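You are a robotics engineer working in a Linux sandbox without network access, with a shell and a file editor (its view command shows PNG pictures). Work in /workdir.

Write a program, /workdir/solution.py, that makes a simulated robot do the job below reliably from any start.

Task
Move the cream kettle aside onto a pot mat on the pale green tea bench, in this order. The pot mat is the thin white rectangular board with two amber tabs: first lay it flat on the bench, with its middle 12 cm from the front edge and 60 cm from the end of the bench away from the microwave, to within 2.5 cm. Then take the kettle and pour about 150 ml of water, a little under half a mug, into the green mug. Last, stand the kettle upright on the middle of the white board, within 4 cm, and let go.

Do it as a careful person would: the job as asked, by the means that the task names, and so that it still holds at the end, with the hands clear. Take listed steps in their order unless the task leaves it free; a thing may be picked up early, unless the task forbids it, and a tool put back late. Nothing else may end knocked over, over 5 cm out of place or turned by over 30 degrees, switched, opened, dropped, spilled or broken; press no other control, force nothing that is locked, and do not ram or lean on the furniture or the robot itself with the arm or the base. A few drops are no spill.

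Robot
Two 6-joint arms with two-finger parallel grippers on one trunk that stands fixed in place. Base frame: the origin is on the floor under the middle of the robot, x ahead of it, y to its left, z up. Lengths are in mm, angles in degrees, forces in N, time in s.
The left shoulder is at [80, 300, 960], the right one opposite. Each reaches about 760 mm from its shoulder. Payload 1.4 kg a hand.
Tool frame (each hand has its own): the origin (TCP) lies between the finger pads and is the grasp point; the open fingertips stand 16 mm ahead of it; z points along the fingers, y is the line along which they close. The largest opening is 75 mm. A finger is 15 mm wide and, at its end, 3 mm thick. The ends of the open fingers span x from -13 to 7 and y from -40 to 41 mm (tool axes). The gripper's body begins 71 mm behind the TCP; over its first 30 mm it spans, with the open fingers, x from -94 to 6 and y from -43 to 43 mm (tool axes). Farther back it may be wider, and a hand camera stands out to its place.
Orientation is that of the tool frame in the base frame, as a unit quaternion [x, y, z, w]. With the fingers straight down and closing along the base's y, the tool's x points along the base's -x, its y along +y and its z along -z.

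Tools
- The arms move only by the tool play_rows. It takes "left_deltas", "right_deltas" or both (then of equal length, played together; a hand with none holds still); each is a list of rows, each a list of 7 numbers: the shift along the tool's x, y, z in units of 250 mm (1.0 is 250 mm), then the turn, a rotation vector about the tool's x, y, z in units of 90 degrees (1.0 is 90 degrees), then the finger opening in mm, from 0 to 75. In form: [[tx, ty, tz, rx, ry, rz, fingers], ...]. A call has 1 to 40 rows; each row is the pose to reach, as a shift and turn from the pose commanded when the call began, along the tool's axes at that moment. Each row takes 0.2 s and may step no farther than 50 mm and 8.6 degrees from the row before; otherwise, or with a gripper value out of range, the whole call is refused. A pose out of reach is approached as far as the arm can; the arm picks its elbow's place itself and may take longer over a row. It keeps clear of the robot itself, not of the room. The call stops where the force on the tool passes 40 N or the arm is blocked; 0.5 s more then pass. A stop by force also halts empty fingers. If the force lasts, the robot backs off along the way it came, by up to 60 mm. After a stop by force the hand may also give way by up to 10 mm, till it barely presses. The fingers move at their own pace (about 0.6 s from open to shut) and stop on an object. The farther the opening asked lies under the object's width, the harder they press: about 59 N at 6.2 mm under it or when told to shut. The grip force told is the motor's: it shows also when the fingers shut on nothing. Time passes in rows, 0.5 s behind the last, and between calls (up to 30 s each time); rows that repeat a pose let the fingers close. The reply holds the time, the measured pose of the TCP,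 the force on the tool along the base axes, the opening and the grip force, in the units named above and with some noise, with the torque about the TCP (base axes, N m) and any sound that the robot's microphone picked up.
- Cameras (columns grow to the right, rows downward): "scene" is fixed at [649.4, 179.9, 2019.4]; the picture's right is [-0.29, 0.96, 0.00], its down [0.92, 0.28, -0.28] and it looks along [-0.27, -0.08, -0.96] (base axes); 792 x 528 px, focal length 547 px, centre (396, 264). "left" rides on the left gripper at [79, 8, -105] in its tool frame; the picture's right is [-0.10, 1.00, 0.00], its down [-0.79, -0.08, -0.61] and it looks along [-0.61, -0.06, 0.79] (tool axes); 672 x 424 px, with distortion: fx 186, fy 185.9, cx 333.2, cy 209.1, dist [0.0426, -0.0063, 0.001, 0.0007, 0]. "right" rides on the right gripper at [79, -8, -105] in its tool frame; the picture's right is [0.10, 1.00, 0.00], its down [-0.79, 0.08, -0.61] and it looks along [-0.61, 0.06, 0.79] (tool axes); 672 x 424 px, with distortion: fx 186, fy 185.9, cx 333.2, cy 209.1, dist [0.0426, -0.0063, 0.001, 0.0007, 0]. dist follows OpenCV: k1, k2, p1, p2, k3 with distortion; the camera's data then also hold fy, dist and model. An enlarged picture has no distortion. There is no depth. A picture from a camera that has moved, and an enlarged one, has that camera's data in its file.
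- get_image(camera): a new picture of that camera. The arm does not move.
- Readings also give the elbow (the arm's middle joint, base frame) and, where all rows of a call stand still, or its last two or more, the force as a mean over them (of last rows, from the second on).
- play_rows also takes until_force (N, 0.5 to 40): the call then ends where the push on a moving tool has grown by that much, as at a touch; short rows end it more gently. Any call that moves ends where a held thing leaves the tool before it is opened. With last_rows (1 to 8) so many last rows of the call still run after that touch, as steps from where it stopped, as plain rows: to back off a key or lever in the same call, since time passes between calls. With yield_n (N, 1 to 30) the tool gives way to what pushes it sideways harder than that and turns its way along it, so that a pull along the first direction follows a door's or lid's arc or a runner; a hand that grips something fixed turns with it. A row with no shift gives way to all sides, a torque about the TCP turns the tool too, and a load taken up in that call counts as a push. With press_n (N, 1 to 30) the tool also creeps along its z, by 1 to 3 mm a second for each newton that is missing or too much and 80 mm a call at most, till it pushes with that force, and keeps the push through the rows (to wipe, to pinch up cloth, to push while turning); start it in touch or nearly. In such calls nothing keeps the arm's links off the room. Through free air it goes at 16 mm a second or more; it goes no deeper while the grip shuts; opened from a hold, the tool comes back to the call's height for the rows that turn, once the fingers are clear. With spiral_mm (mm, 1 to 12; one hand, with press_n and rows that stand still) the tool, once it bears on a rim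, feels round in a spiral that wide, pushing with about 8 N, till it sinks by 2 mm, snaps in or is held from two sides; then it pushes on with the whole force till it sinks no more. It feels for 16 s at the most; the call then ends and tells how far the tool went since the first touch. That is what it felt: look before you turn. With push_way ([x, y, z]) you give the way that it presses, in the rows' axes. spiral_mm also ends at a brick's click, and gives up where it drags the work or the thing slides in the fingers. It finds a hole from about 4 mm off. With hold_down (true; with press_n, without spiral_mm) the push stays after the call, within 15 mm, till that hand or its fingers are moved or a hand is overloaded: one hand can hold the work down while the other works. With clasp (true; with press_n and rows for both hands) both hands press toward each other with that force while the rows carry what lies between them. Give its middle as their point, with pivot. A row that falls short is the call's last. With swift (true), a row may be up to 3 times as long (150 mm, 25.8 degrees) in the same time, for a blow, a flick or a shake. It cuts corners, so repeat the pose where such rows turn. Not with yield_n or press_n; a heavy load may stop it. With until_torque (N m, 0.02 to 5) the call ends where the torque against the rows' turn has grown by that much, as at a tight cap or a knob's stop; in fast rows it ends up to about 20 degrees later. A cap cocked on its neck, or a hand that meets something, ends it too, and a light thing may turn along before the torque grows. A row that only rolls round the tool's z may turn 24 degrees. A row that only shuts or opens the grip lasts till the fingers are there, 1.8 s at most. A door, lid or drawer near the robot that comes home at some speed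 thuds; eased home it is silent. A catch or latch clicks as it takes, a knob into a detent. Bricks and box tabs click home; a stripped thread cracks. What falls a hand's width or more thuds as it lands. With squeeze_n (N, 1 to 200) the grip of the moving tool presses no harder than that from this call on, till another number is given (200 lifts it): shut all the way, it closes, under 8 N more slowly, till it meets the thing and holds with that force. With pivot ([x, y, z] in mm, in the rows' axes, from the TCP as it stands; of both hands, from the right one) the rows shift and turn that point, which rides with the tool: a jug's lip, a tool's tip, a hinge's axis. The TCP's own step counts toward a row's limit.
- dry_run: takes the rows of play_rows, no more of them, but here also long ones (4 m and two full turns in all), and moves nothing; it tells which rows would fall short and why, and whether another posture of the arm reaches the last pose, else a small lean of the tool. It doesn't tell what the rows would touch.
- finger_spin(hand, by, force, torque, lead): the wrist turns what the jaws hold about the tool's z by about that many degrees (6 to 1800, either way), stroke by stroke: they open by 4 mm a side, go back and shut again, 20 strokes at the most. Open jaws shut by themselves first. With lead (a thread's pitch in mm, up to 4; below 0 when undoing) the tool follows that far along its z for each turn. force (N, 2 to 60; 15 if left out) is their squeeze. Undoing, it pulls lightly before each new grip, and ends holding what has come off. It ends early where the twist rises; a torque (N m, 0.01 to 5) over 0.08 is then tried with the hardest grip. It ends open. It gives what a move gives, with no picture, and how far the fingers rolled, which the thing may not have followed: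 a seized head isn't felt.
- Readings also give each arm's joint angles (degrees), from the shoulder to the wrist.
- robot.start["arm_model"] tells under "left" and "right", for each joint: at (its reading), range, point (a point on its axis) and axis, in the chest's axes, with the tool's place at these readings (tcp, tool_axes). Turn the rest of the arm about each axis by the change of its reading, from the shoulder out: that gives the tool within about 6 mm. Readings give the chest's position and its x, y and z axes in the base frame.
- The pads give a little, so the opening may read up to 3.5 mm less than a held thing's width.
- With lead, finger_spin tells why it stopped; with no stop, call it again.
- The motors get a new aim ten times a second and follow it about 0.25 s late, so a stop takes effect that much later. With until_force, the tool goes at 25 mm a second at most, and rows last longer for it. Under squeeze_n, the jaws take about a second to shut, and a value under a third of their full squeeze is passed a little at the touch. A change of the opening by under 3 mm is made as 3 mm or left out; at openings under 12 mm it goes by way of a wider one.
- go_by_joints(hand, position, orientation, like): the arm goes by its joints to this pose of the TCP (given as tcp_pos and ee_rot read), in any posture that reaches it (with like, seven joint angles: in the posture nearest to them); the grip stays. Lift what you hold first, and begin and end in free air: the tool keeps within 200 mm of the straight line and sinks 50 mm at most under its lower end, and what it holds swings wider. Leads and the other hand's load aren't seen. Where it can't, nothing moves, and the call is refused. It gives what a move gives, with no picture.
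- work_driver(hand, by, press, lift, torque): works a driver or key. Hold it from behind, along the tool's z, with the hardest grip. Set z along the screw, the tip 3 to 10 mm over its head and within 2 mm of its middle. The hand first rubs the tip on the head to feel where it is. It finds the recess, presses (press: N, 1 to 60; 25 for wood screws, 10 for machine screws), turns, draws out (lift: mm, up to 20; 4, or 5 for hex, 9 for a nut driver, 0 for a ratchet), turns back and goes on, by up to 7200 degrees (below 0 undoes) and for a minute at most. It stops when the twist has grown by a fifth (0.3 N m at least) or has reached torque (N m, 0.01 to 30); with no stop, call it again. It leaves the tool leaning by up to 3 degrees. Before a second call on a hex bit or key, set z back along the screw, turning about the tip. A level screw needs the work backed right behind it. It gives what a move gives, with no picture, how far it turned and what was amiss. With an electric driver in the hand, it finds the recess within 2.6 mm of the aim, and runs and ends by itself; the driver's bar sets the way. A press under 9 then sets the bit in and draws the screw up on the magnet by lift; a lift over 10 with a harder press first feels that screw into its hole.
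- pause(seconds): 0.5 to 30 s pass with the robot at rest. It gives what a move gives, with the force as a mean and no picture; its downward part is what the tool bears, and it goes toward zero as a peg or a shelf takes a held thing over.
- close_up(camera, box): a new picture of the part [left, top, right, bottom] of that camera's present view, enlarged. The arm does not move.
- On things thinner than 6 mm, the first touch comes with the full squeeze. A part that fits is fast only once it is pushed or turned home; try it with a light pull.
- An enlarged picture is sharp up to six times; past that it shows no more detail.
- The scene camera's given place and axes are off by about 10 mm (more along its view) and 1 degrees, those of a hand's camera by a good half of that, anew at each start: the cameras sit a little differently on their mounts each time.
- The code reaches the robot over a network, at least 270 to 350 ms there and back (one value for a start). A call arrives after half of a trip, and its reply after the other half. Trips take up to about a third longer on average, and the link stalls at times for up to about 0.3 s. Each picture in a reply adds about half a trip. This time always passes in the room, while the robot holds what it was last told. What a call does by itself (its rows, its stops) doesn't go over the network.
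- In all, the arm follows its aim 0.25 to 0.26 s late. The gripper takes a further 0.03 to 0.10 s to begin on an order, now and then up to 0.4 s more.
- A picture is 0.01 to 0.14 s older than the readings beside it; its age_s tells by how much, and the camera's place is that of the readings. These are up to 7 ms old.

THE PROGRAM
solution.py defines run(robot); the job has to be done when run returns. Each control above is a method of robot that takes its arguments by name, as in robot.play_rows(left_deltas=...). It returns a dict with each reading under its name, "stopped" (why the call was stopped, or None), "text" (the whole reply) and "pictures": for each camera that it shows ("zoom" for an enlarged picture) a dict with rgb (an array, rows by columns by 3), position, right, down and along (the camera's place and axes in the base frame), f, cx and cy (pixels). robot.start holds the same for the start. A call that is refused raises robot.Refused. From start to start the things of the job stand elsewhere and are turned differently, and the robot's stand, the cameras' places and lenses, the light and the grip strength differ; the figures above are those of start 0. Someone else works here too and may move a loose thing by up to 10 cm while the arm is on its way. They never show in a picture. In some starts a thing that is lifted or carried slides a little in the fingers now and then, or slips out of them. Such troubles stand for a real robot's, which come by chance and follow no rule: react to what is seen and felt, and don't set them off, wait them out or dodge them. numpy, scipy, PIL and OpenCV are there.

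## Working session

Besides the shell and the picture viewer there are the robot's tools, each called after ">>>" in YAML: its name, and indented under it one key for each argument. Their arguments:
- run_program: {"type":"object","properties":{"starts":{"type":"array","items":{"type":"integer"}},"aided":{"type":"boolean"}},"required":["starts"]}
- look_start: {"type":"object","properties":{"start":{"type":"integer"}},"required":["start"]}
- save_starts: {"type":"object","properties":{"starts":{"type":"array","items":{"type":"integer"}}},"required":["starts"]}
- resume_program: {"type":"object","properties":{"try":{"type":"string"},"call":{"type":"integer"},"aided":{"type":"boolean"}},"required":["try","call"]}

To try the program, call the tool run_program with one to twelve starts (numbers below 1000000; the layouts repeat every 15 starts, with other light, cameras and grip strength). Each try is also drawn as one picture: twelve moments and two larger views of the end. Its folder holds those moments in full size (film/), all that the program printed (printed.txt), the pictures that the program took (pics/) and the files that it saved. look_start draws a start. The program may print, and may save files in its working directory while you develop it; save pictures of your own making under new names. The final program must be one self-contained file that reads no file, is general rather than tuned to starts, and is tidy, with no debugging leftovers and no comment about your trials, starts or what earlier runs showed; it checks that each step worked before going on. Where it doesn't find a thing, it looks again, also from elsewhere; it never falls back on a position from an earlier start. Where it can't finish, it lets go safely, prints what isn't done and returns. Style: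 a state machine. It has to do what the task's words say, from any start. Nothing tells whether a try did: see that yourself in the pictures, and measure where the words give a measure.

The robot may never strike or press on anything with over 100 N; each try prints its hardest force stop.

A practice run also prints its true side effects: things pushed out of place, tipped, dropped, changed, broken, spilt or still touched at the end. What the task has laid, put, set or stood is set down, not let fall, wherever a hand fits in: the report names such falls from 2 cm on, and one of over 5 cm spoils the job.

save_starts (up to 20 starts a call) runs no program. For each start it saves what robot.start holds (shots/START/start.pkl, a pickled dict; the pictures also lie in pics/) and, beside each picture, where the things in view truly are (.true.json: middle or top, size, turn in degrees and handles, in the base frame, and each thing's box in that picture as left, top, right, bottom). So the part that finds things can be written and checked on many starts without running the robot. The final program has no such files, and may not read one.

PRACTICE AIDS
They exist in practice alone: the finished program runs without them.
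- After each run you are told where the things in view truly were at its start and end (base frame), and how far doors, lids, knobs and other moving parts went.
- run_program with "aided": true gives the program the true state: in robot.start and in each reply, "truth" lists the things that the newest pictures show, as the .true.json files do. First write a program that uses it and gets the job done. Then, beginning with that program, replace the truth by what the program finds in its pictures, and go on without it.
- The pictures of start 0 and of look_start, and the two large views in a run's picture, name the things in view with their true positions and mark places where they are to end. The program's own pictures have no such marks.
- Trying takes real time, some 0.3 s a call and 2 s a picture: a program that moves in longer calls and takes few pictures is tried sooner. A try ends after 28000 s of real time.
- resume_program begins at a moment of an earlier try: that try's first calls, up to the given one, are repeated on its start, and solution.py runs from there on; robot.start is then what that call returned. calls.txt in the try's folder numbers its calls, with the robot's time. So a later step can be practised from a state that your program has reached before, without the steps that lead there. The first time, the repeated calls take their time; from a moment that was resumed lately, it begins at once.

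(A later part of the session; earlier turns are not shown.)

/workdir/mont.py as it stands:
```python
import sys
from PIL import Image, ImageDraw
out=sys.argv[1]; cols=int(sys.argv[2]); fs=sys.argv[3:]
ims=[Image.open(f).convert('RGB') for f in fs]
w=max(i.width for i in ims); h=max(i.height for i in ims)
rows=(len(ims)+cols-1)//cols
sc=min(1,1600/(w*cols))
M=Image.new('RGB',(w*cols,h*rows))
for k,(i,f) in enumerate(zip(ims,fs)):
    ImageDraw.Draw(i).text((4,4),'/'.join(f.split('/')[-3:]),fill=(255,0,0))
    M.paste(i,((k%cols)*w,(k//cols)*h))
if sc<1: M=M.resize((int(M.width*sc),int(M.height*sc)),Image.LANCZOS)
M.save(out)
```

```bash
cd /workdir && cat src/c_view.py src/d_things.py dev.py tmp/t1.py
```

```text
# Colour contrasts: weights on log red, green and blue that are higher inside an outline.
ANY = vec(0, 0, 0)
DARK = vec(-1, -1, -1) / 3
GREEN = vec(-0.5, 1, -0.5)
WHITE = -DARK - GREEN
AMBER = vec(0.7, 0, -0.7)


class Placed:
    """Something whose pose is guessed, to within the doubt (mm along and degrees about x, y, z)."""

    def __init__(self, pose, doubt):
        self.pose = self.guess = pose
        self.doubt = np.array(doubt, float)

    def local(self, points):
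        return (points - self.pose[0]) @ self.pose[1]

    def world(self, points):
        return points @ self.pose[1].T + self.pose[0]

    def strayed(self):
        return np.r_[self.pose[0] - self.guess[0], rotvec(self.pose[1] @ self.guess[1].T)]

    def shift(self, change):
        self.pose = self.pose[0] + change[:3], from_rotvec(change[3:]) @ self.pose[1]


class View(Placed):
    """A picture with its camera, and the solids that may hide things from it."""

    def __init__(self, picture, doubt, screens=()):
        axes = Rotation.from_matrix(np.c_[picture["right"], picture["down"], picture["along"]]).as_matrix()
        super().__init__((np.array(picture["position"], float), axes), np.repeat(doubt, 3))
        self.tone = np.log(picture["rgb"].astype(np.float32) + 15)
        self.size = np.array(self.tone.shape[1::-1])
        self.focal = vec(picture["f"], picture.get("fy", picture["f"]))
        self.centre = vec(picture["cx"], picture["cy"]) - 0.5
        self.lens = np.array(picture.get("dist", np.zeros(5)), float)
        self.screens = list(screens)

    def project(self, points):
        p = self.local(points)
        depth = np.maximum(p[..., 2], 1e-3)
        x, y = np.clip(p[..., 0] / depth, -2.2, 2.2), np.clip(p[..., 1] / depth, -2.2, 2.2)
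        k1, k2, p1, p2, _ = self.lens
        r2 = np.minimum(x * x + y * y, 5)
        radial = 1 + k1 * r2 + k2 * r2 * r2
        bent = [x * radial + 2 * p1 * x * y + p2 * (r2 + 2 * x * x), y * radial + 2 * p2 * x * y + p1 * (r2 + 2 * y * y)]
        return np.where(p[..., 2:] > 20, np.stack(bent, -1) * self.focal + self.centre, -1e4)

    def inside(self, pixels, border=3):
        return np.all((pixels >= border) & (pixels < self.size - border), axis=-1)

    def slope(self, points):
        """Pixels moved for each mm that the points move along x, y and z."""
        return np.stack([self.project(points + axis) for axis in (X, Y, Z)], -1) - self.project(points)[..., None]

    def hidden(self, points, solids=()):
        rays = self.pose[0] - points
        length = np.linalg.norm(rays, axis=-1, keepdims=True)
        shares = np.minimum(np.arange(3, 480, 5) / length, 0.97)
        way = points[:, None] + shares[..., None] * rays[:, None]
        hidden = np.zeros(len(points), bool)
        for solid in [*self.screens, *solids]:
            hidden |= solid.holds(solid.local(way)).any(axis=1)
        return hidden

    def trace(self, thing):
        """The part of the thing's outline in sight: points, pixels, outward normals, pixels a mm, contrasts."""
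        points, along, outward, contrast = thing.outline(thing.local(self.pose[0]))
        places = thing.world(points)
        pixels, slope = self.project(places), self.slope(places) @ thing.pose[1]
        tangent = np.einsum("nij,nj->ni", slope, along)
        normals = tangent[:, ::-1] * [1, -1] / (np.linalg.norm(tangent, axis=1, keepdims=True) + 1e-9)
        normals *= np.sign(np.einsum("ni,nij,nj->n", normals, slope, outward))[:, None]
        scale = np.linalg.norm(np.einsum("ni,nij->nj", normals, slope), axis=1)
        seen = self.inside(pixels) & (scale > 0)
        seen[seen] = ~self.hidden(places[seen], [thing])
        return points[seen], pixels[seen], normals[seen], scale[seen], contrast[seen]

    def marks(self, thing, reach):
        """Where the picture has an edge within that many mm of each point of the thing's outline."""
        points, pixels, normals, scale, contrast = self.trace(thing)
        if len(points) < 8:
            return None
        pitch = np.maximum(0.5, scale * reach / 16)[:, None]
        offsets = np.arange(-22, 23) * pitch
        across = pixels[:, None] + offsets[..., None] * normals[:, None]
        aside = (normals[:, ::-1] * [1, -1] * np.maximum(1, 0.8 * scale)[:, None])[:, None]
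        profile = np.mean([sample(self.tone, across + k * aside) for k in (-1.5, -0.5, 0.5, 1.5)], axis=0)
        rise = edge_height(-4.5 * ndimage.gaussian_filter1d(profile, 1.5, axis=1, order=1), contrast[:, None])
        width = np.maximum(2, scale * reach)[:, None]
        merit = np.sqrt(np.maximum(rise, 0)) * np.maximum(0, 1 - 0.5 * (offsets / width) ** 2)
        crest = np.c_[np.zeros((len(rise), 1), bool), (rise[:, 1:-1] >= rise[:, :-2]) & (rise[:, 1:-1] > rise[:, 2:])]
        best = np.argmax(merit[:, :-1] * crest, axis=1)
        rows = np.arange(len(best))
        before, top, after = (rise[rows, best + k] for k in (-1, 0, 1))
        found = offsets[rows, best] + pitch[:, 0] * np.clip((before - after) / (2 * (before - 2 * top + after) - 1e-9), -0.5, 0.5)
        trust = np.where(best > 0, top ** 2 / (top ** 2 + 0.07 ** 2), 0)
        return Marks(self, thing, points, pixels + found[:, None] * normals, normals, np.maximum(0.5, 0.6 * scale), trust)

    def likely_shifts(self, thing, shifts, blur):
        """For each shift of the thing, how well its outline lies on the picture's edges."""
        points, _, normals, scale, contrast = self.trace(thing)
        if len(points) < 8:
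            return np.zeros(len(shifts))
        keep = slice(None, None, len(points) // 120 + 1)
        sigma = max(1.0, blur * np.median(scale))
        soft = cv2.GaussianBlur(self.tone, (0, 0), sigma)
        pixels = self.project(thing.world(points[keep]) + shifts[:, None])
        reach = sigma * normals[keep]
        across = sample(soft, pixels - reach) - sample(soft, pixels + reach)
        along = sample(soft, pixels - reach[:, ::-1] * [1, -1]) - sample(soft, pixels + reach[:, ::-1] * [1, -1])
        rise = edge_height(across, contrast[keep])
        merit = rise / (np.abs(rise) + 2 * np.abs(edge_height(along, contrast[keep])) + 0.08)
        return (merit * self.inside(pixels)).mean(axis=1)

    def from_above(self, height):
        """The picture laid onto a level plane: the places, their tones and which of them are in sight."""
        places = np.stack(np.meshgrid(np.arange(200, 950, 4.0), np.arange(-850, 800, 4.0), [height], indexing="ij"), -1)[:, :, 0]
        pixels = self.project(places)
        return places, sample(cv2.GaussianBlur(self.tone, (0, 0), 1), pixels), self.inside(pixels)

    def bench_green(self):
        """The least greenness that counts as green in this picture's light."""
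        return np.quantile(cv2.GaussianBlur(self.tone, (0, 0), 2) @ GREEN, 0.25) + 0.085


def sample(image, pixels):
    return cv2.remap(image, pixels.astype(np.float32), None, cv2.INTER_LINEAR, borderMode=cv2.BORDER_REPLICATE)


def edge_height(step, contrast):
    return np.where(contrast.any(axis=-1), (step * contrast).sum(axis=-1), np.linalg.norm(step, axis=-1) / 2)


@dataclass
class Marks:
    """Edge points of a picture that belong to points of a thing."""

    view: View
    thing: Placed
    points: np.ndarray
    pixels: np.ndarray
    normals: np.ndarray
    noise: np.ndarray
    trust: np.ndarray

    def misses(self):
        return ((self.view.project(self.thing.world(self.points)) - self.pixels) * self.normals).sum(axis=1) / self.noise

    def agreement(self):
        return self.trust / (1 + (self.misses() / 2.5) ** 4)


def adjust(all_marks, movers, slack):
    """One least-squares step of the movers toward the marks. Misses far beyond the slack count little."""
    doubts = np.concatenate([mover.doubt for mover in movers])
    matrix = np.eye(len(doubts))
    pull = np.concatenate([mover.strayed() for mover in movers]) / (doubts + 1e-9) * (doubts > 0)
    for marks in all_marks:
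        places, misses = marks.thing.world(marks.points), marks.misses()
        slope = np.einsum("ni,nij->nj", marks.normals, marks.view.slope(places)) / marks.noise[:, None]
        J = np.hstack([((mover is marks.thing) - (mover is marks.view))
                       * np.c_[slope, np.radians(np.cross(places - mover.pose[0], slope))] for mover in movers]) * doubts
        weights = 0.3 * marks.trust / (1 + (misses / slack) ** 2) ** 2
        matrix += (J.T * weights) @ J
        pull += (J.T * weights) @ misses
    for mover, change in zip(movers, (-np.linalg.solve(matrix, pull) * doubts).reshape(-1, 6)):
        mover.shift(change)


def snap(view, thing, reaches=(12, 9, 6, 4, 3, 3)):
    """Draw the thing onto the picture's edges. Gives the last marks."""
    marks = None
    for reach in reaches:
        marks = view.marks(thing, reach)
        if marks is None:
            return None
        for _ in range(2):
            adjust([marks], [thing], slack=reach)
    return marks
def strokes(*parts):
    """Join parts of an outline: points, directions along and outward, and the contrast."""
    return [np.vstack([np.broadcast_to(part[i], np.shape(part[0])) for part in parts]) for i in range(4)]


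def ring(radius, height, contrast, outward=(1, 0), count=40):
    """A level circle. Outward is given as its parts away from the axis and upward."""
    angles = np.arange(count) * 2 * np.pi / count
    spokes = np.c_[np.cos(angles), np.sin(angles), np.zeros(count)]
    return radius * spokes + height * Z, np.cross(Z, spokes), outward[0] * spokes + outward[1] * Z, contrast


def only(part, keep):
    return [np.broadcast_to(values, part[0].shape)[keep] for values in part]


def line(start, end, outward, contrast, count):
    return np.linspace(start, end, 2 * count + 1)[1::2], (end - start) / norm(end - start), outward, contrast


def frame(middle, first, second, contrast, spacing):
    """A rectangle with these half sides."""
    return [line(middle + s * a - b, middle + s * a + b, s * a / norm(a), contrast, max(1, int(2 * norm(b) / spacing)))
            for a, b in ((first, second), (second, first)) for s in (-1, 1)]


def flanks(eye, profile, contrast, count):
    """The two sides of a turned body, given as heights and radii, as the eye sees them."""
    heights = np.linspace(profile[0][0], profile[0][-1], 2 * count + 1)[1::2]
    radii = np.interp(heights, *profile)
    taper = np.interp(heights + 0.5, *profile) - np.interp(heights - 0.5, *profile)
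    cosine = (radii + taper * (eye[2] - heights)) / norm(eye[:2])
    parts = []
    for side in (-1, 1):
        angles = np.arctan2(eye[1], eye[0]) + side * np.arccos(np.clip(cosine, -1, 1))
        spokes = np.c_[np.cos(angles), np.sin(angles), np.zeros(count)]
        part = radii[:, None] * spokes + heights[:, None] * Z, taper[:, None] * spokes + Z, spokes, contrast
        parts.append(only(part, np.abs(cosine) < 0.9))
    return parts


def within_turned(points, profile):
    return np.hypot(points[..., 0], points[..., 1]) < np.interp(points[..., 2], *profile, left=0, right=0) - 1.5


class Kettle(Placed):
    """Origin in the middle of its foot, y toward the spout."""

    BODY = [13, 192], [77.0, 62.0]
    FOOT = 78.0, 13.0
    LID = 63.0, 200.0, 42.0
    HANDLE = vec([-70, 40], [-105, 42], [-122, 52], [-128.5, 70], [-122, 155], [-115, 170], [-98, 177], [-60, 178])
    TUBE = 12.0
    GAUGE = 35, 150, 12
    LIP = vec(0, 78, 194)
    GRIP = vec(0, -125, 116)
    HEAVY = vec(0, 0, 60)

    def outline(self, eye):
        radius, height, chord = self.LID
        lid = ring(radius, height, DARK)
        half = np.sqrt(radius ** 2 - chord ** 2)
        shoulder = ring(radius, height - 3, DARK, (0, -1))
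        near = shoulder[0][:, :2] @ eye[:2] > 0
        foot = ring(self.FOOT[0], self.FOOT[1], DARK, (0, 1))
        sole = ring(self.FOOT[0], 0, DARK, (0, -1))
        parts = [*flanks(eye, self.BODY, ANY, 18), only(foot, near), only(sole, near),
                 only(lid, (lid[0][:, 1] < chord) & ~near & (eye[2] > height)), only(shoulder, (lid[0][:, 1] < chord) & near)]
        path = np.c_[np.zeros(len(self.HANDLE)), self.HANDLE]
        for start, end in zip(path, path[1:]):
            points, along, _, _ = line(start, end, X, DARK, int(norm(end - start) / 7))
            aside = np.cross(along, eye - points)
            aside /= np.linalg.norm(aside, axis=1, keepdims=True)
            parts += [(points + s * self.TUBE * aside, along, s * aside, DARK) for s in (-1, 1)]
        return strokes(*parts)

    def holds(self, points):
        return within_turned(points, ([0, *self.BODY[0], self.LID[1]], [self.FOOT[0], *self.BODY[1], self.LID[0]]))
import glob,os
np_print=None
for f in sorted(glob.glob('/workdir/src/[a-y]_*.py')): exec(compile(open(f).read(),f,'exec'))
np.set_printoptions(precision=1,suppress=True,linewidth=200)
def things(r):
    T={}
    for o in r.get('truth',[]):
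        if o['name'] not in T or ('centre' in o and o['centre'][1]>T[o['name']]['centre'][1]): T[o['name']]=o
    return T
def show(a,tag=''):
    p,R=a.pose(); r=a.reply
    extra=[l for l in r['text'].split('\n') if not l.startswith(('left_','right_','chest','time_s','left joints','right joints'))]
    print(f"[{tag}] t={r['time_s']} p={p} err={p-a.aim[0]} dR={rotvec(R@a.aim[1].T)} F={a.read('force')} gap={a.read('finger_gap')} lead={norm(p-a.command[0]):.0f} q={a.joints()} dq={a.joints()-a.q} trim={a.trim} {extra or ''}")
def kt(r):
    T=things(r); k=T.get('kettle')
    if k: print('      kettle',k['centre'],'yaw',k['yaw'],'tilt',k['tilt'],'h',k['handles'][0],'lid',T.get('kettle lid',{}).get('centre'),T.get('kettle lid',{}).get('handles'),T.get('kettle lid',{}).get('axis'))
def true_mug(T):
    m=T['mug']; c=np.array(m['centre'])-19*heading(m['yaw']); c[2]=995; return c
SP=vec(0,78,194)
def true_k(r):
    T=things(r); lid=T['kettle lid']; x=np.array(lid['axis']); x/=norm(x)
    h=np.array(T['kettle']['handles'][0]); d=np.array(lid['handles'][0])-h; d/=norm(d); x-=d*(d@x); x/=norm(x)
    a=np.arctan2(109,138); n=np.cross(x,d); y=d*np.cos(a)-n*np.sin(a); R=np.c_[x,y,np.cross(x,y)]
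    return h-R@vec(0,-125,113),R
import sys
def quiet_end():
    print('\n'*3+' '*1500)
def ticket(name):
    for i in range(1000):
        try: os.mkdir(f'/workdir/tmp/ticket_{name}_{i}'); return i
        except FileExistsError: pass
def extra(r): return [l[:200] for l in r['text'].split('\n') if not l.startswith(('left_','right_','chest','time_s','left joints','right joints'))] or ''
import json
from PIL import Image
def load_pic(path):
    d=json.load(open(path[:-4]+'.json')); d={k:(np.array(v) if isinstance(v,list) else v) for k,v in d.items()}
    d['rgb']=np.array(Image.open(path).convert('RGB')); return d
def draw(view,items,zoom=1,box=None):
    im=np.clip(np.exp(view.tone)-15,0,255).astype(np.uint8); im=np.clip(im*(1.0 if im.mean()>110 else 120/im.mean()),0,255).astype(np.uint8)
    o=np.zeros(2)
    if box is not None:
        box=np.clip(np.array(box).astype(int),0,[*view.size,*view.size]); im=im[box[1]:box[3],box[0]:box[2]]; o=box[:2]
    im=np.ascontiguousarray(cv2.resize(im,None,fx=zoom,fy=zoom,interpolation=cv2.INTER_CUBIC))
    for t in items:
        if t is None: continue
        if isinstance(t,Marks):
            px=view.project(t.thing.world(t.points)); col=[(0,255,0) if a>.5 else (255,0,0) for a in t.agreement()]
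        else: px=view.trace(t)[1]; col=[(255,255,0)]*len(px)
        for p,c in zip(px,col): cv2.circle(im,tuple(np.round(((p-o+.5)*zoom-.5)*8).astype(int)),10,c,-1,cv2.LINE_AA,3)
    return im
def sheet(ims,cols,path,width=1600):
    h=max(i.shape[0] for i in ims); w=max(i.shape[1] for i in ims); rows=-(-len(ims)//cols)
    M=np.zeros((h*rows,w*cols,3),np.uint8)
    for k,i in enumerate(ims): M[k//cols*h:k//cols*h+i.shape[0],k%cols*w:k%cols*w+i.shape[1]]=i
    if M.shape[1]>width: M=cv2.resize(M,None,fx=width/M.shape[1],fy=width/M.shape[1],interpolation=cv2.INTER_AREA)
    Image.fromarray(M).save(path)
import sys; sys.path.insert(0,'/workdir')
from dev import *
import pickle
log=pickle.load(open('runs/019_start2/log.pkl','rb')); log1=pickle.load(open('runs/019_start1/log.pkl','rb'))
ims=[]
for f,k in [('runs/019_start2/pics/004_zoom.png',(vec(688,218,916),np.eye(3))),('runs/019_start2/pics/023_zoom.png',log[2]['k']),('runs/019_start1/pics/022_zoom.png',log1[1]['k']),('runs/019_start1/pics/023_zoom.png',log1[2]['k'])]:
    v=View(load_pic(f),(10,1)); K=Kettle(k,[20,20,20,4,4,4])
    g=np.arange(-40,41,4.); sh=np.array([a*v.pose[1][:,0]+b*v.pose[1][:,1] for a in g for b in g])
    s=v.likely_shifts(K,sh,3); K.shift(np.r_[sh[s.argmax()],0,0,0])
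    m=snap(v,K); print(s.max(),K.strayed(),m.agreement().mean(),len(m.points))
    ims.append(draw(v,[m]))
sheet(ims,2,'tmp/m.png')
```

```bash
cd /workdir && cat exp1.py exp5.py exp7.py exp8.py mock.py tmp/lay.py; ls runs; ls shots/0 shots/0/pics; cat shots/0/pics/000_scene.true.json | head -c 5000
```

```text
import sys; sys.path.insert(0,'/workdir')
from dev import *
SP=vec(0,78,194)
def kpose(mug,psi,th,back=None,up=0):
    Rk=turn(Z,psi)@turn(X,-th); z=max(1022,928+194*np.cos(np.radians(th)))+up
    d=np.interp(th,[0,30,45,55],[80,45,22,15]) if back is None else back
    return vec(*mug[:2],z)-heading(psi+90)*d-Rk@SP,Rk
def kdist(P,K,Rk):
    l=(P-K)@Rk; r=np.hypot(l[...,0],l[...,1]); z=l[...,2]
    dr=r-(78-16*np.clip(z,0,205)/205); dz=np.maximum(-z,z-205)
    body=np.hypot(np.maximum(dr,0),np.maximum(dz,0))+np.minimum(np.maximum(dr,dz),0)
    hd=np.linalg.norm(np.stack([l[...,0],np.maximum(np.abs(l[...,1]+95)-35,0),np.maximum(np.abs(l[...,2]-115)-75,0)],-1),axis=-1)-14
    return np.minimum(body,hd)
cam=np.array([79,-8,-105.]); cr,cd,ca=np.array([.1,1,0]),np.array([-.79,.08,-.61]),np.array([-.61,.06,.79])
HAND=np.array([[0,-40,16],[0,40,16],[0,0,-40],[-94,43,-71],[-94,-43,-71],[6,43,-71],[6,-43,-71],[100,0,-105],[80,25,-95],[80,-25,-95]])
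def viewpoint(Rr,mug,psi):
    poses=[kpose(mug,psi,t) for t in (40,60,80)]
    def ev(q):
        (a,B),P,A=Rr.chain(q); c=a+B@cam
        pts=np.r_[a+HAND@B.T,[P[2]+(P[3]-P[2])*t for t in (0,.3,.6,1)],P[4:5]]
        rad=np.r_[np.zeros(len(HAND)),np.full(5,45)]
        clr=min((kdist(pts,K,Rk)-rad).min() for K,Rk in poses)
        low=(pts[:,2]-rad).min()
        m=B.T@(vec(*mug[:2],970)-c); u,v=m@cr/(m@ca),m@cd/(m@ca)
        d=c-mug; el=np.degrees(np.arctan2(d[2],np.hypot(*d[:2]))); az=np.degrees(np.arctan2(d[1],d[0]))
        off=az-(psi-90)
        return -(min(el,52)+min(off,90)*.6-max(0,60-clr)-max(0,1120-low)-100*(max(0,abs(u)-1.2)+max(0,-v-.7)+max(0,v-.1)+(m@ca<0)*10)-.01*np.linalg.norm(d))
    return differential_evolution(ev,[(10,90),(0,100),(20,120),(-80,80),(15,165),(-110,110)],popsize=10,maxiter=50,seed=1,polish=False).x
def jway(qs,step=4):
    out=[]
    for a,b in zip(qs,qs[1:]):
        n=int(np.ceil(np.abs(b-a).max()/step)); out+=[a+(b-a)*i/n for i in range(1,n+1)]
    return out
def hand_zoom(robot,name,c,p,half):
    d=p-c['position']; z=d@c['along']; x,y=d@c['right']/z,d@c['down']/z
    if 'dist' in c:
        r2=x*x+y*y; k=1+c['dist'][0]*r2+c['dist'][1]*r2*r2; x*=k;y*=k
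    u,v=c['cx']+c['f']*x,c['cy']+c['f']*y; h=half*c['f']/z; H,W=c['rgb'].shape[:2]
    return robot.close_up(camera=name,box=[int(max(0,u-1.5*h)),int(max(0,v-h)),int(min(W,u+1.5*h)),int(min(H,v+h))])
def run(robot):
    s=robot.start; T=things(s)
    L=Arm(robot,'left'); Rr=Arm(robot,'right')
    h0=np.array(T['kettle']['handles'][0]); K0=h0+[0,125,-113]
    mug=true_mug(T); print('mug',mug)
    h=h0+[3,8,4]
    R=tool_axes(0,5,-4)
    L.go((vec(330,260,1080),tool_axes(-10,65)),(vec(420,h[1]+110,1130),tool_axes(-20,30)),(h-110*R[:,2]+[0,0,10],R),opening=65); show(L,'pre')
    L.go((h,R),step=10); show(L,'in')
    L.settle(); show(L,'settled')
    L.hold(5,opening=0); show(L,'shut')
    g,Rg=L.pose(); g=g-K0
    def tool(k): return k[0]+k[1]@g,k[1]@Rg
    L.load_at=Rg.T@(vec(0,0,60)-g)
    for psi in range(-20,-90,-2):
        q=np.array([0,-20,120,0,40,60.])
        for _ in range(3): q,e=L.solve(tool(kpose(mug,psi,65)),q)
        if q[4]<26: break
    print('psi',psi)
    L.follow([L.q]*5,weights=np.linspace(2,9.5,5)); show(L,'preload')
    I=np.eye(3); end=kpose(mug,psi,38)
    mid=between((K0,I),end,.55); mid[0][2]=1045
    ks=fill_in([(K0,I),(K0+[-4,0,24],I)],6,5)+fill_in([(K0+[-4,0,24],I),(K0+[-45,0,95],I)],12,5)+fill_in([(K0+[-45,0,95],I),mid,end],18,3.2)
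    way=L.solve_way([tool(k) for k in ks]); print(len(way),[round(L.lead(q,13.5)) for q in way])
    W=np.minimum(13.5,10.5+np.arange(len(way)))
    ok=L.follow(way,weights=W); show(L,'carried')
    L.settle(); show(L,'settled')
    r=robot.get_image(camera='scene'); kt(r); sc=r['pictures']['scene']
    print('   want h',end[0]+end[1]@vec(0,-125,113),'lid',end[0]+end[1]@vec(0,-3,199))
    if not ok: return
    qv=viewpoint(Rr,mug,psi); via=qv.copy(); via[0]=-10
    print('view',qv)
    Rr.follow(jway([Rr.q,vec(-36,-10,85,70,80,-50),via,qv])); show(Rr,'view')
    r=robot.get_image(camera='right'); rc=r['pictures']['right']; kt(r)
    hand_zoom(robot,'right',rc,mug+[0,0,0],110)
    for th in np.arange(44,80,2.):
        k=kpose(mug,psi,th)
        L.go(tool(k),angle=1); show(L,th)
        r=hand_zoom(robot,'right',rc,mug,90); kt(r)
        print('   want h',k[0]+k[1]@vec(0,-125,113),'lid',k[0]+k[1]@vec(0,-3,199))
    hand_zoom(robot,'scene',sc,mug,90)
    L.go(tool(kpose(mug,psi,55)),tool(kpose(mug,psi,40)),angle=4); show(L,'back')
    r=hand_zoom(robot,'right',rc,mug,90); kt(r)
    hand_zoom(robot,'scene',sc,mug,90)
import sys; sys.path.insert(0,'/workdir')
from dev import *
from exp1 import kdist,HAND,cam,cr,cd,ca,jway,hand_zoom
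from exp3 import slip
import pickle
DEPTH=19; UP=3
def kpose(mug,psi,th,back=5,left=0,up=0):
    Rk=turn(Z,psi)@turn(X,-th); z=max(1017,928+194*np.cos(np.radians(th)))+up
    return vec(*mug[:2],z)-heading(psi+90)*back-heading(psi)*left-Rk@SP,Rk
def viewpoint(Rr,mug,psi,full=False):
    poses=[kpose(mug,psi,50,40,30,50),kpose(mug,psi,60),kpose(mug,psi,88)]
    K,Rk=kpose(mug,psi,62)
    see=np.r_[[mug+[0,0,-30]],K+np.array([[0,78,194],[60,0,195],[0,-60,195],[0,0,222],[0,70,90],[70,0,90]])@Rk.T]
    def ev(q,full=False):
        (a,B),P,A=Rr.chain(q); c=a+B@cam
        pts=np.r_[a+HAND@B.T,[P[2]+(P[3]-P[2])*t for t in (0,.3,.6,1)],P[4:5]]
        rad=np.r_[np.zeros(len(HAND)),np.full(5,45)]
        clr=min((kdist(pts,K,Rk)-rad).min() for K,Rk in poses)
        low=(pts[:,2]-rad).min()
        m=(see-c)@B; zz=np.maximum(m@ca,1); u,v=m@cr/zz,m@cd/zz
        hid=np.clip(np.minimum(np.minimum(.25+.85*(v+.1),.75)-np.abs(u-.05),v+.2),0,1)
        out=np.maximum(0,np.abs(u)-np.r_[1.25,[1.5]*6])+np.maximum(0,np.abs(v)-np.r_[.8,[.95]*6])
        d=c-mug; el=np.degrees(np.arctan2(d[2],np.hypot(*d[:2]))); az=np.degrees(np.arctan2(d[1],d[0]))
        off=az-(psi-90)
        if full: return f'el {el:.0f} off {off:.0f} dist {norm(d):.0f} clr {clr:.0f} low {low:.0f} u {u} v {v} hid {hid.sum():.2f} out {out.sum():.2f}'
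        return -(min(el,58)+min(off,80)*.25-max(0,65-clr)-max(0,1120-low)-60*(hid.sum()+out.sum())-.01*norm(d))
    q=differential_evolution(ev,[(10,90),(0,100),(20,120),(-80,80),(15,165),(-110,110)],popsize=10,maxiter=60,seed=1,polish=False).x
    print('!! view',q,ev(q,True))
    return q
def extra(r): return [l[:200] for l in r['text'].split('\n') if not l.startswith(('left_','right_','chest','time_s','left joints','right joints'))] or ''
_play=Arm.play
def play(self,poses,**o):
    ok=_play(self,poses,**o)
    if extra(self.reply): print('   >>',self.reply['time_s'],extra(self.reply))
    return ok
Arm.play=play
def run(robot):
    s=robot.start; T=things(s)
    L=Arm(robot,'left'); Rr=Arm(robot,'right')
    h0=np.array(T['kettle']['handles'][0]); K0=h0+[0,125,-113]
    mug=true_mug(T); sc=s['pictures']['scene']
    R=tool_axes(0,5,-4)
    h=h0+[0,7,UP]+R[:,2]*DEPTH
    L.go((vec(330,260,1080),tool_axes(-10,65)),(vec(420,h[1]+110,1130),tool_axes(-20,30)),(h-190*R[:,2]+[0,30,20],R),opening=62)
    r=robot.get_image(camera='left'); hand_zoom(robot,'left',r['pictures']['left'],K0+[0,-30,100],150)
    L.go((h-90*R[:,2],R)); robot.get_image(camera='left')
    L.go((h,R),step=12)
    L.hold(5,opening=0); robot.get_image(camera='left')
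    g,Rg=L.pose(); g=g-K0
    def tool(k): return k[0]+k[1]@g,k[1]@Rg
    L.load_at=Rg.T@(vec(0,0,60)-g)
    for psi in range(-20,-90,-2):
        q=np.array([0,-20,120,0,40,60.])
        for _ in range(3): q,e=L.solve(tool(kpose(mug,psi,80)),q)
        if q[4]<24: break
    L.follow([L.q]*3,weights=np.linspace(2,7,3))
    I=np.eye(3); end=kpose(mug,psi,50,40,30,50)
    mid=between((K0,I),end,.5); mid[0][2]=1055
    ks=fill_in([(K0,I),(K0+[-8,0,24],I)],5,5)+fill_in([(K0+[-8,0,24],I),(K0+[-65,0,95],I)],14,5)+fill_in([(K0+[-65,0,95],I),mid,end],19,3.5)
    way=L.solve_way([tool(k) for k in ks])
    W=np.minimum(13.5,9+1.5*np.arange(len(way)))
    ok=L.follow(way,weights=W); slip(L.reply,L,g,Rg,f'carried {psi}')
    if not ok: return
    robot.get_image(camera='left')
    qv=viewpoint(Rr,mug,psi); via=qv.copy(); via[0]=-10
    Rr.follow(jway([Rr.q,vec(-36,-10,85,70,80,-50),via,qv],5),opening=0)
    r=robot.get_image(camera='right'); rc=r['pictures']['right']
    log=[]
    def pic(name,c,p,half,tag):
        r=hand_zoom(robot,name,c,p,half); log.append(dict(tag=tag,cam=name,t=L.reply['time_s'],k=true_k(L.reply),tool=L.pose(),mug=true_mug(things(L.reply)))); pickle.dump(log,open('log.pkl','wb'))
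    pic('right',rc,mug,70,'empty')
    def regrip():
        nonlocal g,Rg
        K,Rk=true_k(L.reply); p,R=L.pose(); g,Rg=Rk.T@(p-K),Rk.T@R
    def info(tag):
        K,Rk=true_k(L.reply); print(L.reply['time_s'],tag,'tilt %.1f'%np.degrees(np.arccos(Rk[2,2])),'lip',turn(Z,-psi)@(K+Rk@SP-mug),'err',(L.pose()[0]-L.aim[0]).round(),'slip',(Rk.T@(L.pose()[0]-K)-g).round(),rotvec(Rg@(Rk.T@L.pose()[1]).T).round())
    regrip(); L.go(tool(kpose(mug,psi,62,up=10))); info('ready'); regrip()
    pic('right',rc,mug+[0,0,70]-60*heading(psi+90),150,'ready'); pic('scene',sc,mug+[0,0,70]-60*heading(psi+90),150,'ready')
    for th in (72,76,79,82,84,86):
        L.go(tool(kpose(mug,psi,th-9)),step=20,angle=4)
        L.go(tool(kpose(mug,psi,th)),angle=2,rest=2); info(th)
        pic('right',rc,mug+[0,0,20],80,f'pour{th}')
        L.go(tool(kpose(mug,psi,th-14)),angle=5,rest=1)
        L.go(tool(kpose(mug,psi,60,20,70)),step=20,angle=4); info('look')
        pic('right',rc,mug+[0,0,-20],60,f'look{th}'); pic('scene',sc,mug,60,f'look{th}')
    robot.get_image(camera='left')
    quiet_end()
import sys; sys.path.insert(0,'/workdir')
from dev import *
def rel(L):
    K,Rk=true_k(L.reply); p,R=L.pose(); return Rk.T@(p-K),Rk.T@R,K,Rk
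def f(v): return '('+','.join(f'{x:.0f}' for x in v)+')'
def run(robot):
    s=robot.start; T=things(s)
    L=Arm(robot,'left')
    h0=np.array(T['kettle']['handles'][0]); K0=h0+[0,125,-113]
    R=tool_axes(0,5,-4)
    h=h0+[0,7,3]+R[:,2]*19
    L.go((vec(330,260,1080),tool_axes(-10,65)),(vec(420,h[1]+110,1130),tool_axes(-20,30)),(h-110*R[:,2]+[0,0,10],R),opening=62)
    L.go((h,R),step=12)
    L.hold(5,opening=0)
    g,Rg,K,Rk=rel(L)
    def tool(k): return k[0]+k[1]@g,k[1]@Rg
    def log(tag):
        g1,Rg1,K,Rk=rel(L); print(f'{L.reply["time_s"]} {tag} z{K[2]:.0f} d{f(g1-g)} r{f(rotvec(Rg@Rg1.T))} {L.reply["stopped"] or ""}',end=' | ')
    L.load_at=Rg.T@(vec(0,0,60)-g)
    I=np.eye(3); A=vec(470,K0[1]-50,1000)
    L.follow([L.q]*3,weights=np.linspace(2,7,3)); log('pre')
    ks=fill_in([(K0,I),(K0+[-8,0,24],I)],5,5)+fill_in([(K0+[-8,0,24],I),(K0+[-65,0,95],I),(A,turn(Z,5))],14,5)
    way=L.solve_way([tool(k) for k in ks])
    ok=L.follow(way,weights=np.minimum(13.5,9+1.5*np.arange(len(way)))); log('carried'); print()
    def down():
        nonlocal g,Rg
        g,Rg,K,Rk=rel(L); psi=np.degrees(np.arctan2(Rk[1,0],Rk[0,0]))
        e=tool((vec(A[0],A[1],899),turn(Z,5)))
        way=L.solve_way(fill_in([L.aim,e],10,2)); n=len(way)
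        L.follow(way+way[-1:]*6,weights=np.r_[[L.weight]*n,np.linspace(L.weight*.8,0,6)])
        L.hold(4,opening=62,squeeze_n=200)
        L.go((L.aim[0]-70*L.aim[1][:,2],L.aim[1]))
    for rep in range(2):
        if L.read('finger_gap')<10: return
        down()
        _,_,K,Rk=rel(L)
        if Rk[2,2]<.98: print('tipped'); break
        R=Rk@turn(X,-4)@tool_axes(0,5,0)
        h=K+Rk@vec(0,-121,116)+R[:,2]*19
        L.go((h-90*R[:,2],R)); L.go((h,R),step=14)
        L.hold(5,opening=0)
        g,Rg,K,Rk=rel(L); L.load_at=Rg.T@(vec(0,0,60)-g)
        p,R=L.aim
        way=L.solve_way([(p,R)]*4+fill_in([(p,R),(p+[0,0,15],R)],6,5))
        ok=L.follow(way,weights=np.minimum(13.5,3+2*np.arange(len(way)))); log('lift')
        for d in ([0,0,30],[0,0,50],[0,0,80],[-30,0,110],[-70,20,110],[0,0,110],[0,0,25]):
            L.go((p+d,R),step=14); log('')
        print()
    g,Rg,K,Rk=rel(L)
    for n in (40,32,28,24,20,16):
        L.hold(2,squeeze_n=n); log(f'F{L.read("grip_force"):.0f}')
        if rel(L)[2][2]<908: break
import sys; sys.path.insert(0,'/workdir')
from dev import *
def run(robot):
    s=robot.start; T=things(s)
    A=Arm(robot,'right')
    m=np.array(T['place mat blank']['centre']); by=T['kettle base']['centre'][1]-18
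    goal=vec(450,by-150,902)
    def log(tag):
        o=things(A.reply)['place mat blank']; print(tag,A.reply['time_s'],'mat',np.array(o['centre'])-goal,o['yaw'],'tip',A.pose()[0]+16*A.pose()[1][:,2]-goal,'F',A.read('force'),extra(A.reply))
    R=tool_axes(20,60); A.load_at=vec(0,0,16)
    def at(p,h): return vec(p[0],p[1],904+h)-16*R[:,2],R
    c=vec(max(370,m[0]-15),m[1],0); d=goal-m
    A.go(at(c,130),at(c,40),opening=0); log('above')
    way=A.solve_way(fill_in([A.aim,at(c,0)],10,5)); n=len(way)
    A.follow(way+way[-1:]*3,weights=np.r_[[0]*n,-2,-4,-6]); log('down')
    mid=c+[min(d[0],0),0,0] if d[0]<0 else c+[0,d[1],0]
    A.go(at(mid,0),at(c+d,0),step=14); log('dragged')
    A.follow([A.q]*6,weights=np.linspace(-5,0,6)); log('eased')
    A.go(at(c+d,50),step=12); log('up')
import sys,pickle,json,glob,runpy,copy,numpy as np
from scipy.spatial.transform import Rotation as Rot
class Mock:
    class Refused(Exception): pass
    def __init__(s,i):
        s.start=pickle.load(open(f'/workdir/shots/{i}/start.pkl','rb'))
        T=[o for f in sorted(glob.glob(f'/workdir/shots/{i}/pics/*.true.json')) for o in json.load(open(f))['things']]
        s.start['truth']=T; s.r={k:v for k,v in s.start.items() if k!='pictures'}; s.n=0
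    def play_rows(s,left_deltas=None,right_deltas=None,**k):
        a=sys._getframe(1).f_locals['self']; rows=np.array(left_deltas or right_deltas); assert len(rows)<=40
        d=np.diff(np.r_[np.zeros((1,7)),rows],axis=0); assert np.linalg.norm(d[:,:3],axis=1).max()<=.2001
        r=s.r=dict(s.r); r['time_s']=round(r['time_s']+.2*len(rows)+.9,1); r['text']=''; r['stopped']=None
        lead=a.lead(a.q,a.weight)
        if lead>100: print('!! LEAD at call end',round(lead))
        r[a.side+'_tcp_pos']=list(a.aim[0]); r[a.side+'_ee_rot']=list(Rot.from_matrix(a.aim[1]).as_quat()); r[a.side+'_joint angles']=list(np.insert(a.q,2,0))
        r[a.side+'_finger_gap']=max(a.opening,22.8) if a.side=='left' else a.opening
        return r
    def pause(s,seconds): return s.r
    def get_image(s,camera): return {'pictures':{camera:s.start['pictures'][camera]},'truth':s.start['truth'],'text':'','stopped':None}
    def close_up(s,camera,box): return {'pictures':{'zoom':s.start['pictures'][camera]},'truth':s.start['truth'],'text':'','stopped':None}
if __name__=='__main__':
    import io,contextlib
    for i in map(int,sys.argv[2:]):
        m=Mock(i); b=io.StringIO()
        try:
            with contextlib.redirect_stdout(b): runpy.run_path(sys.argv[1])['run'](m)
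        finally: print(i,'mock time',m.r['time_s'],[l for l in b.getvalue().split('\n') if l.startswith('!!')])
import json,glob,pickle,numpy as np
LAY={}
for i in range(20):
    T={}
    for f in sorted(glob.glob(f'/workdir/shots/{i}/pics/*.true.json')):
        for o in json.load(open(f))['things']:
            T.setdefault(o['name'],[])
            if all(o.get('centre')!=p.get('centre') for p in T[o['name']]): T[o['name']].append(o)
    LAY[i]=T
def green(i):
    ms=[m for k,v in LAY[i].items() if 'mug' in k for m in v]
    m=max(ms,key=lambda m:m['centre'][1]); a=np.radians(m['yaw'])
    return np.array(m['centre'][:2])-19*np.array([np.cos(a),np.sin(a)]),m['yaw']
if __name__=='__main__':
    for i in range(20):
        T=LAY[i]; s=pickle.load(open(f'/workdir/shots/{i}/start.pkl','rb')); c=s['pictures']['scene']
        m,yaw=green(i); d=np.array(c['position'])-[*m,995]
        mat=T['place mat blank'][0]
        print(i,'by',T['tea bench'][0]['top'],'mug',m.round(),yaw,'mat',mat['centre'],mat['yaw'],'ket',T['kettle'][0]['centre'],T['kettle'][0]['yaw'],'cam az %.0f off %.0f'%(np.degrees(np.arctan2(d[1],d[0])),np.degrees(np.arctan2(np.hypot(*d[:2]),d[2]))),'f',round(c['f']))
002_start13
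003_start13
004_start13
005_start13
006_start13
007_start13
008_start13
009_start13
010_start13
011_start1
011_start13
012_start0
012_start13
012_start28
013_start13
013_start28
014_start13
014_start28
015_start13
015_start28
016_start13
016_start3
016_start4
016_start6
017_start1
017_start13
018_start6
019_start1
019_start13
019_start2
020_start13
021_start1
021_start13
022_start13
023_start1
023_start13
023_start28
024_start0
024_start6
024_start7
025_start0
025_start7
shots/0:
pics
start.pkl

shots/0/pics:
000_left.json
000_left.png
000_left.true.json
000_right.json
000_right.png
000_right.true.json
000_scene.json
000_scene.png
000_scene.true.json
{"time_s": 0.0, "things": [{"name": "place mat blank", "centre": [381.0, -196.0, 902.0], "size": [200.0, 150.0, 4.0], "yaw": -90.0, "tilt": 0, "foot_top_z": [900.0, 904.0], "box": [211, 203, 322, 293]}, {"name": "tea bench", "top": [608.0, 200.0, 900.0], "size": [1460.0, 520.0], "yaw": -90.0}, {"name": "kettle", "centre": [688.0, 187.0, 1014.0], "size": [219.0, 156.0, 196.0], "yaw": -90.0, "tilt": 0, "foot_top_z": [916.0, 1112.0], "handles": [[688.0, 93.0, 1029.0]], "box": [334, 408, 460, 497]}, {"name": "mug", "centre": [435.0, 381.0, 947.0], "size": [116.0, 78.0, 95.0], "yaw": 84.0, "tilt": 0, "foot_top_z": [900.0, 995.0], "handles": [[440.0, 434.0, 955.0]], "box": [493, 321, 555, 367]}, {"name": "teaspoon", "centre": [343.0, -420.0, 907.0], "size": [140.0, 29.0, 14.0], "yaw": -90.0, "tilt": 0, "foot_top_z": [900.0, 914.0], "handles": [[343.0, -401.0, 907.0]], "box": [148, 189, 208, 213]}, {"name": "kitchen scale tare button", "centre": [415.0, -455.0, 919.0], "handles": [[415.0, -455.0, 921.0]], "moves": "slides", "axis": [0.0, 0.0, -1.0], "now": -0.0, "shut_open": [0.0, 2.0], "box": [143, 220, 152, 228]}, {"name": "microwave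 timer dial", "centre": [438.0, 517.0, 997.0], "handles": [[438.0, 517.0, 997.0]], "moves": "turns", "axis": [1.0, 0.0, 0.0], "pivot": [452.0, 517.0, 997.0], "now": 0.0, "shut_open": [0.0, 300.0]}, {"name": "microwave power dial", "centre": [438.0, 517.0, 1094.0], "handles": [[438.0, 517.0, 1094.0]], "moves": "turns", "axis": [1.0, 0.0, 0.0], "pivot": [452.0, 517.0, 1094.0], "now": 180.0, "shut_open": [0.0, 180.0], "box": [611, 351, 635, 365]}, {"name": "kitchen scale", "centre": [501.0, -400.0, 909.0], "size": [170.0, 220.0, 18.0], "yaw": -90.0, "tilt": 0, "foot_top_z": [900.0, 918.0], "box": [98, 213, 210, 327]}, {"name": "kettle switch", "centre": [591.0, 163.0, 938.0], "handles": [[587.0, 160.0, 942.0]], "moves": "turns", "axis": [0.5, -0.87, 0.0], "pivot": [625.0, 182.0, 938.0], "now": 0.0, "shut_open": [0.0, 14.0], "box": [387, 384, 403, 410]}, {"name": "tea bench first drawer", "centre": [511.0, 530.0, 797.0], "handles": [[316.0, 530.0, 815.0]], "moves": "slides", "axis": [-1.0, 0.0, 0.0], "now": 0.0, "shut_open": [0.0, 320.0]}, {"name": "kettle lid", "centre": [689.0, 215.0, 1115.0], "handles": [[688.0, 231.0, 1138.0]], "moves": "turns", "axis": [1.0, 0.0, 0.0], "pivot": [688.0, 156.0, 1115.0], "now": -0.0, "shut_open": [0.0, 82.0], "box": [369, 417, 444, 496]}, {"name": "kettle base", "centre": [688.0, 218.0, 911.0], "size": [179.0, 179.0, 23.0], "yaw": -90.0, "tilt": 0, "foot_top_z": [900.0, 923.0], "box": [360, 402, 455, 502]}, {"name": "toaster browning dial", "centre": [513.0, -130.0, 938.0], "handles": [[512.0, -130.0, 938.0]], "moves": "turns", "axis": [1.0, 0.0, 0.0], "pivot": [518.0, -130.0, 938.0], "now": 100.0, "shut_open": [0.0, 250.0]}, {"name": "toaster cancel button", "centre": [516.0, -70.0, 938.0], "handles": [[514.0, -70.0, 938.0]], "moves": "slides",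 "axis": [1.0, 0.0, 0.0], "now": -0.0, "shut_open": [0.0, 2.0]}]}
```

View /workdir/tmp/m.png

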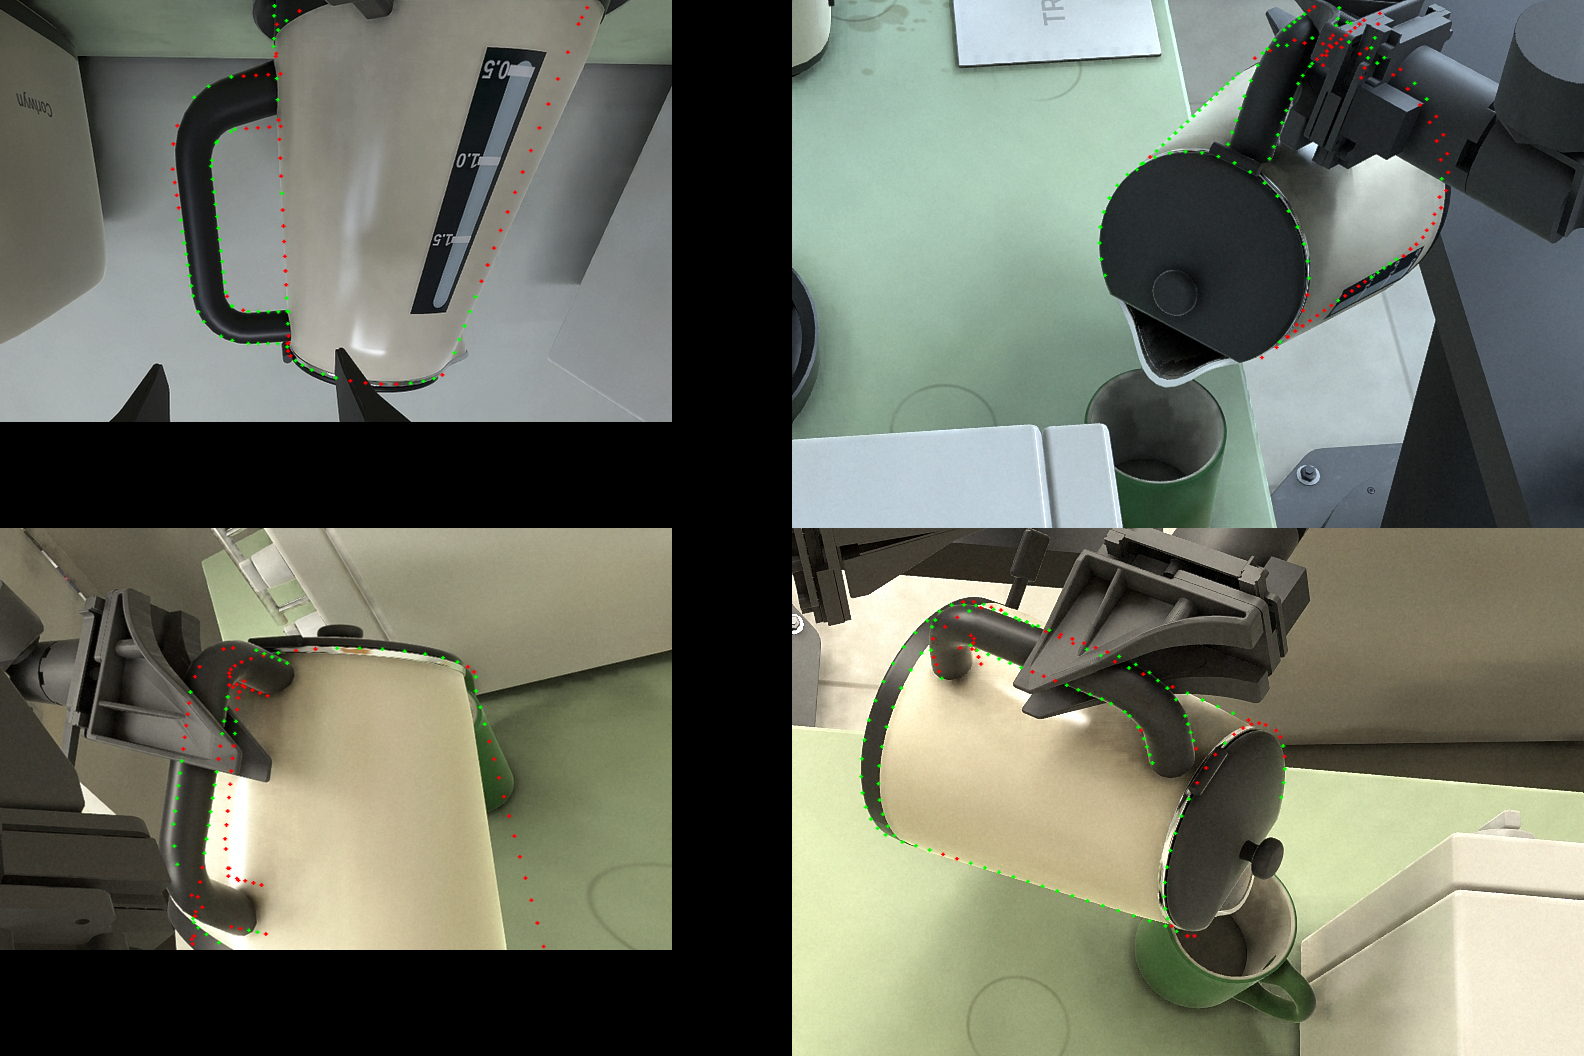

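```bash
cd /workdir && python3 mont.py tmp/m.png 2 shots/0/pics/000_scene.png shots/1/pics/000_scene.png shots/2/pics/000_scene.png shots/3/pics/000_scene.png shots/4/pics/000_scene.png shots/5/pics/000_scene.png; ls runs/019_start1/pics runs/019_start2/pics | grep png | tr '\n' ' '; cat runs/019_start2/pics/004_zoom.json; cat runs/019_start2/pics/003_left.json
```

```text
000_left.png 000_right.png 000_scene.png 002_left.png 004_zoom.png 006_left.png 010_left.png 014_left.png 019_right.png 020_zoom.png 022_zoom.png 023_zoom.png 027_zoom.png 030_zoom.png 031_zoom.png 035_zoom.png 039_zoom.png 040_zoom.png 043_zoom.png 047_zoom.png 048_zoom.png 052_zoom.png 056_zoom.png 057_zoom.png 060_zoom.png 064_zoom.png 065_zoom.png 069_zoom.png 073_zoom.png 074_zoom.png 075_left.png 000_left.png 000_right.png 000_scene.png 003_left.png 004_zoom.png 006_left.png 010_left.png 014_left.png 019_right.png 020_zoom.png 022_zoom.png 023_zoom.png 027_zoom.png 030_zoom.png 031_zoom.png 035_zoom.png 039_zoom.png 040_zoom.png 044_zoom.png 047_zoom.png 048_zoom.png 052_zoom.png 056_zoom.png 057_zoom.png 061_zoom.png 064_zoom.png 065_zoom.png 069_zoom.png 073_zoom.png 074_zoom.png 075_left.png {"position": [405.3, 130.8, 993.0], "right": [0.0002, 0.9996, 0.0264], "down": [-0.5364, -0.0223, 0.8436], "along": [0.8439, -0.0143, 0.5362], "f": 370.5, "cx": 256.5, "cy": 400.7, "age_s": 0.018}{"position": [405.3, 130.7, 993.0], "right": [-0.0001, 0.9996, 0.0265], "down": [-0.5363, -0.0224, 0.8437], "along": [0.844, -0.0141, 0.5362], "f": 186.0, "cx": 333.2, "cy": 209.1, "fy": 185.9, "dist": [0.0426, -0.0063, 0.001, 0.0007, 0], "model": "radial", "age_s": 0.039}
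```

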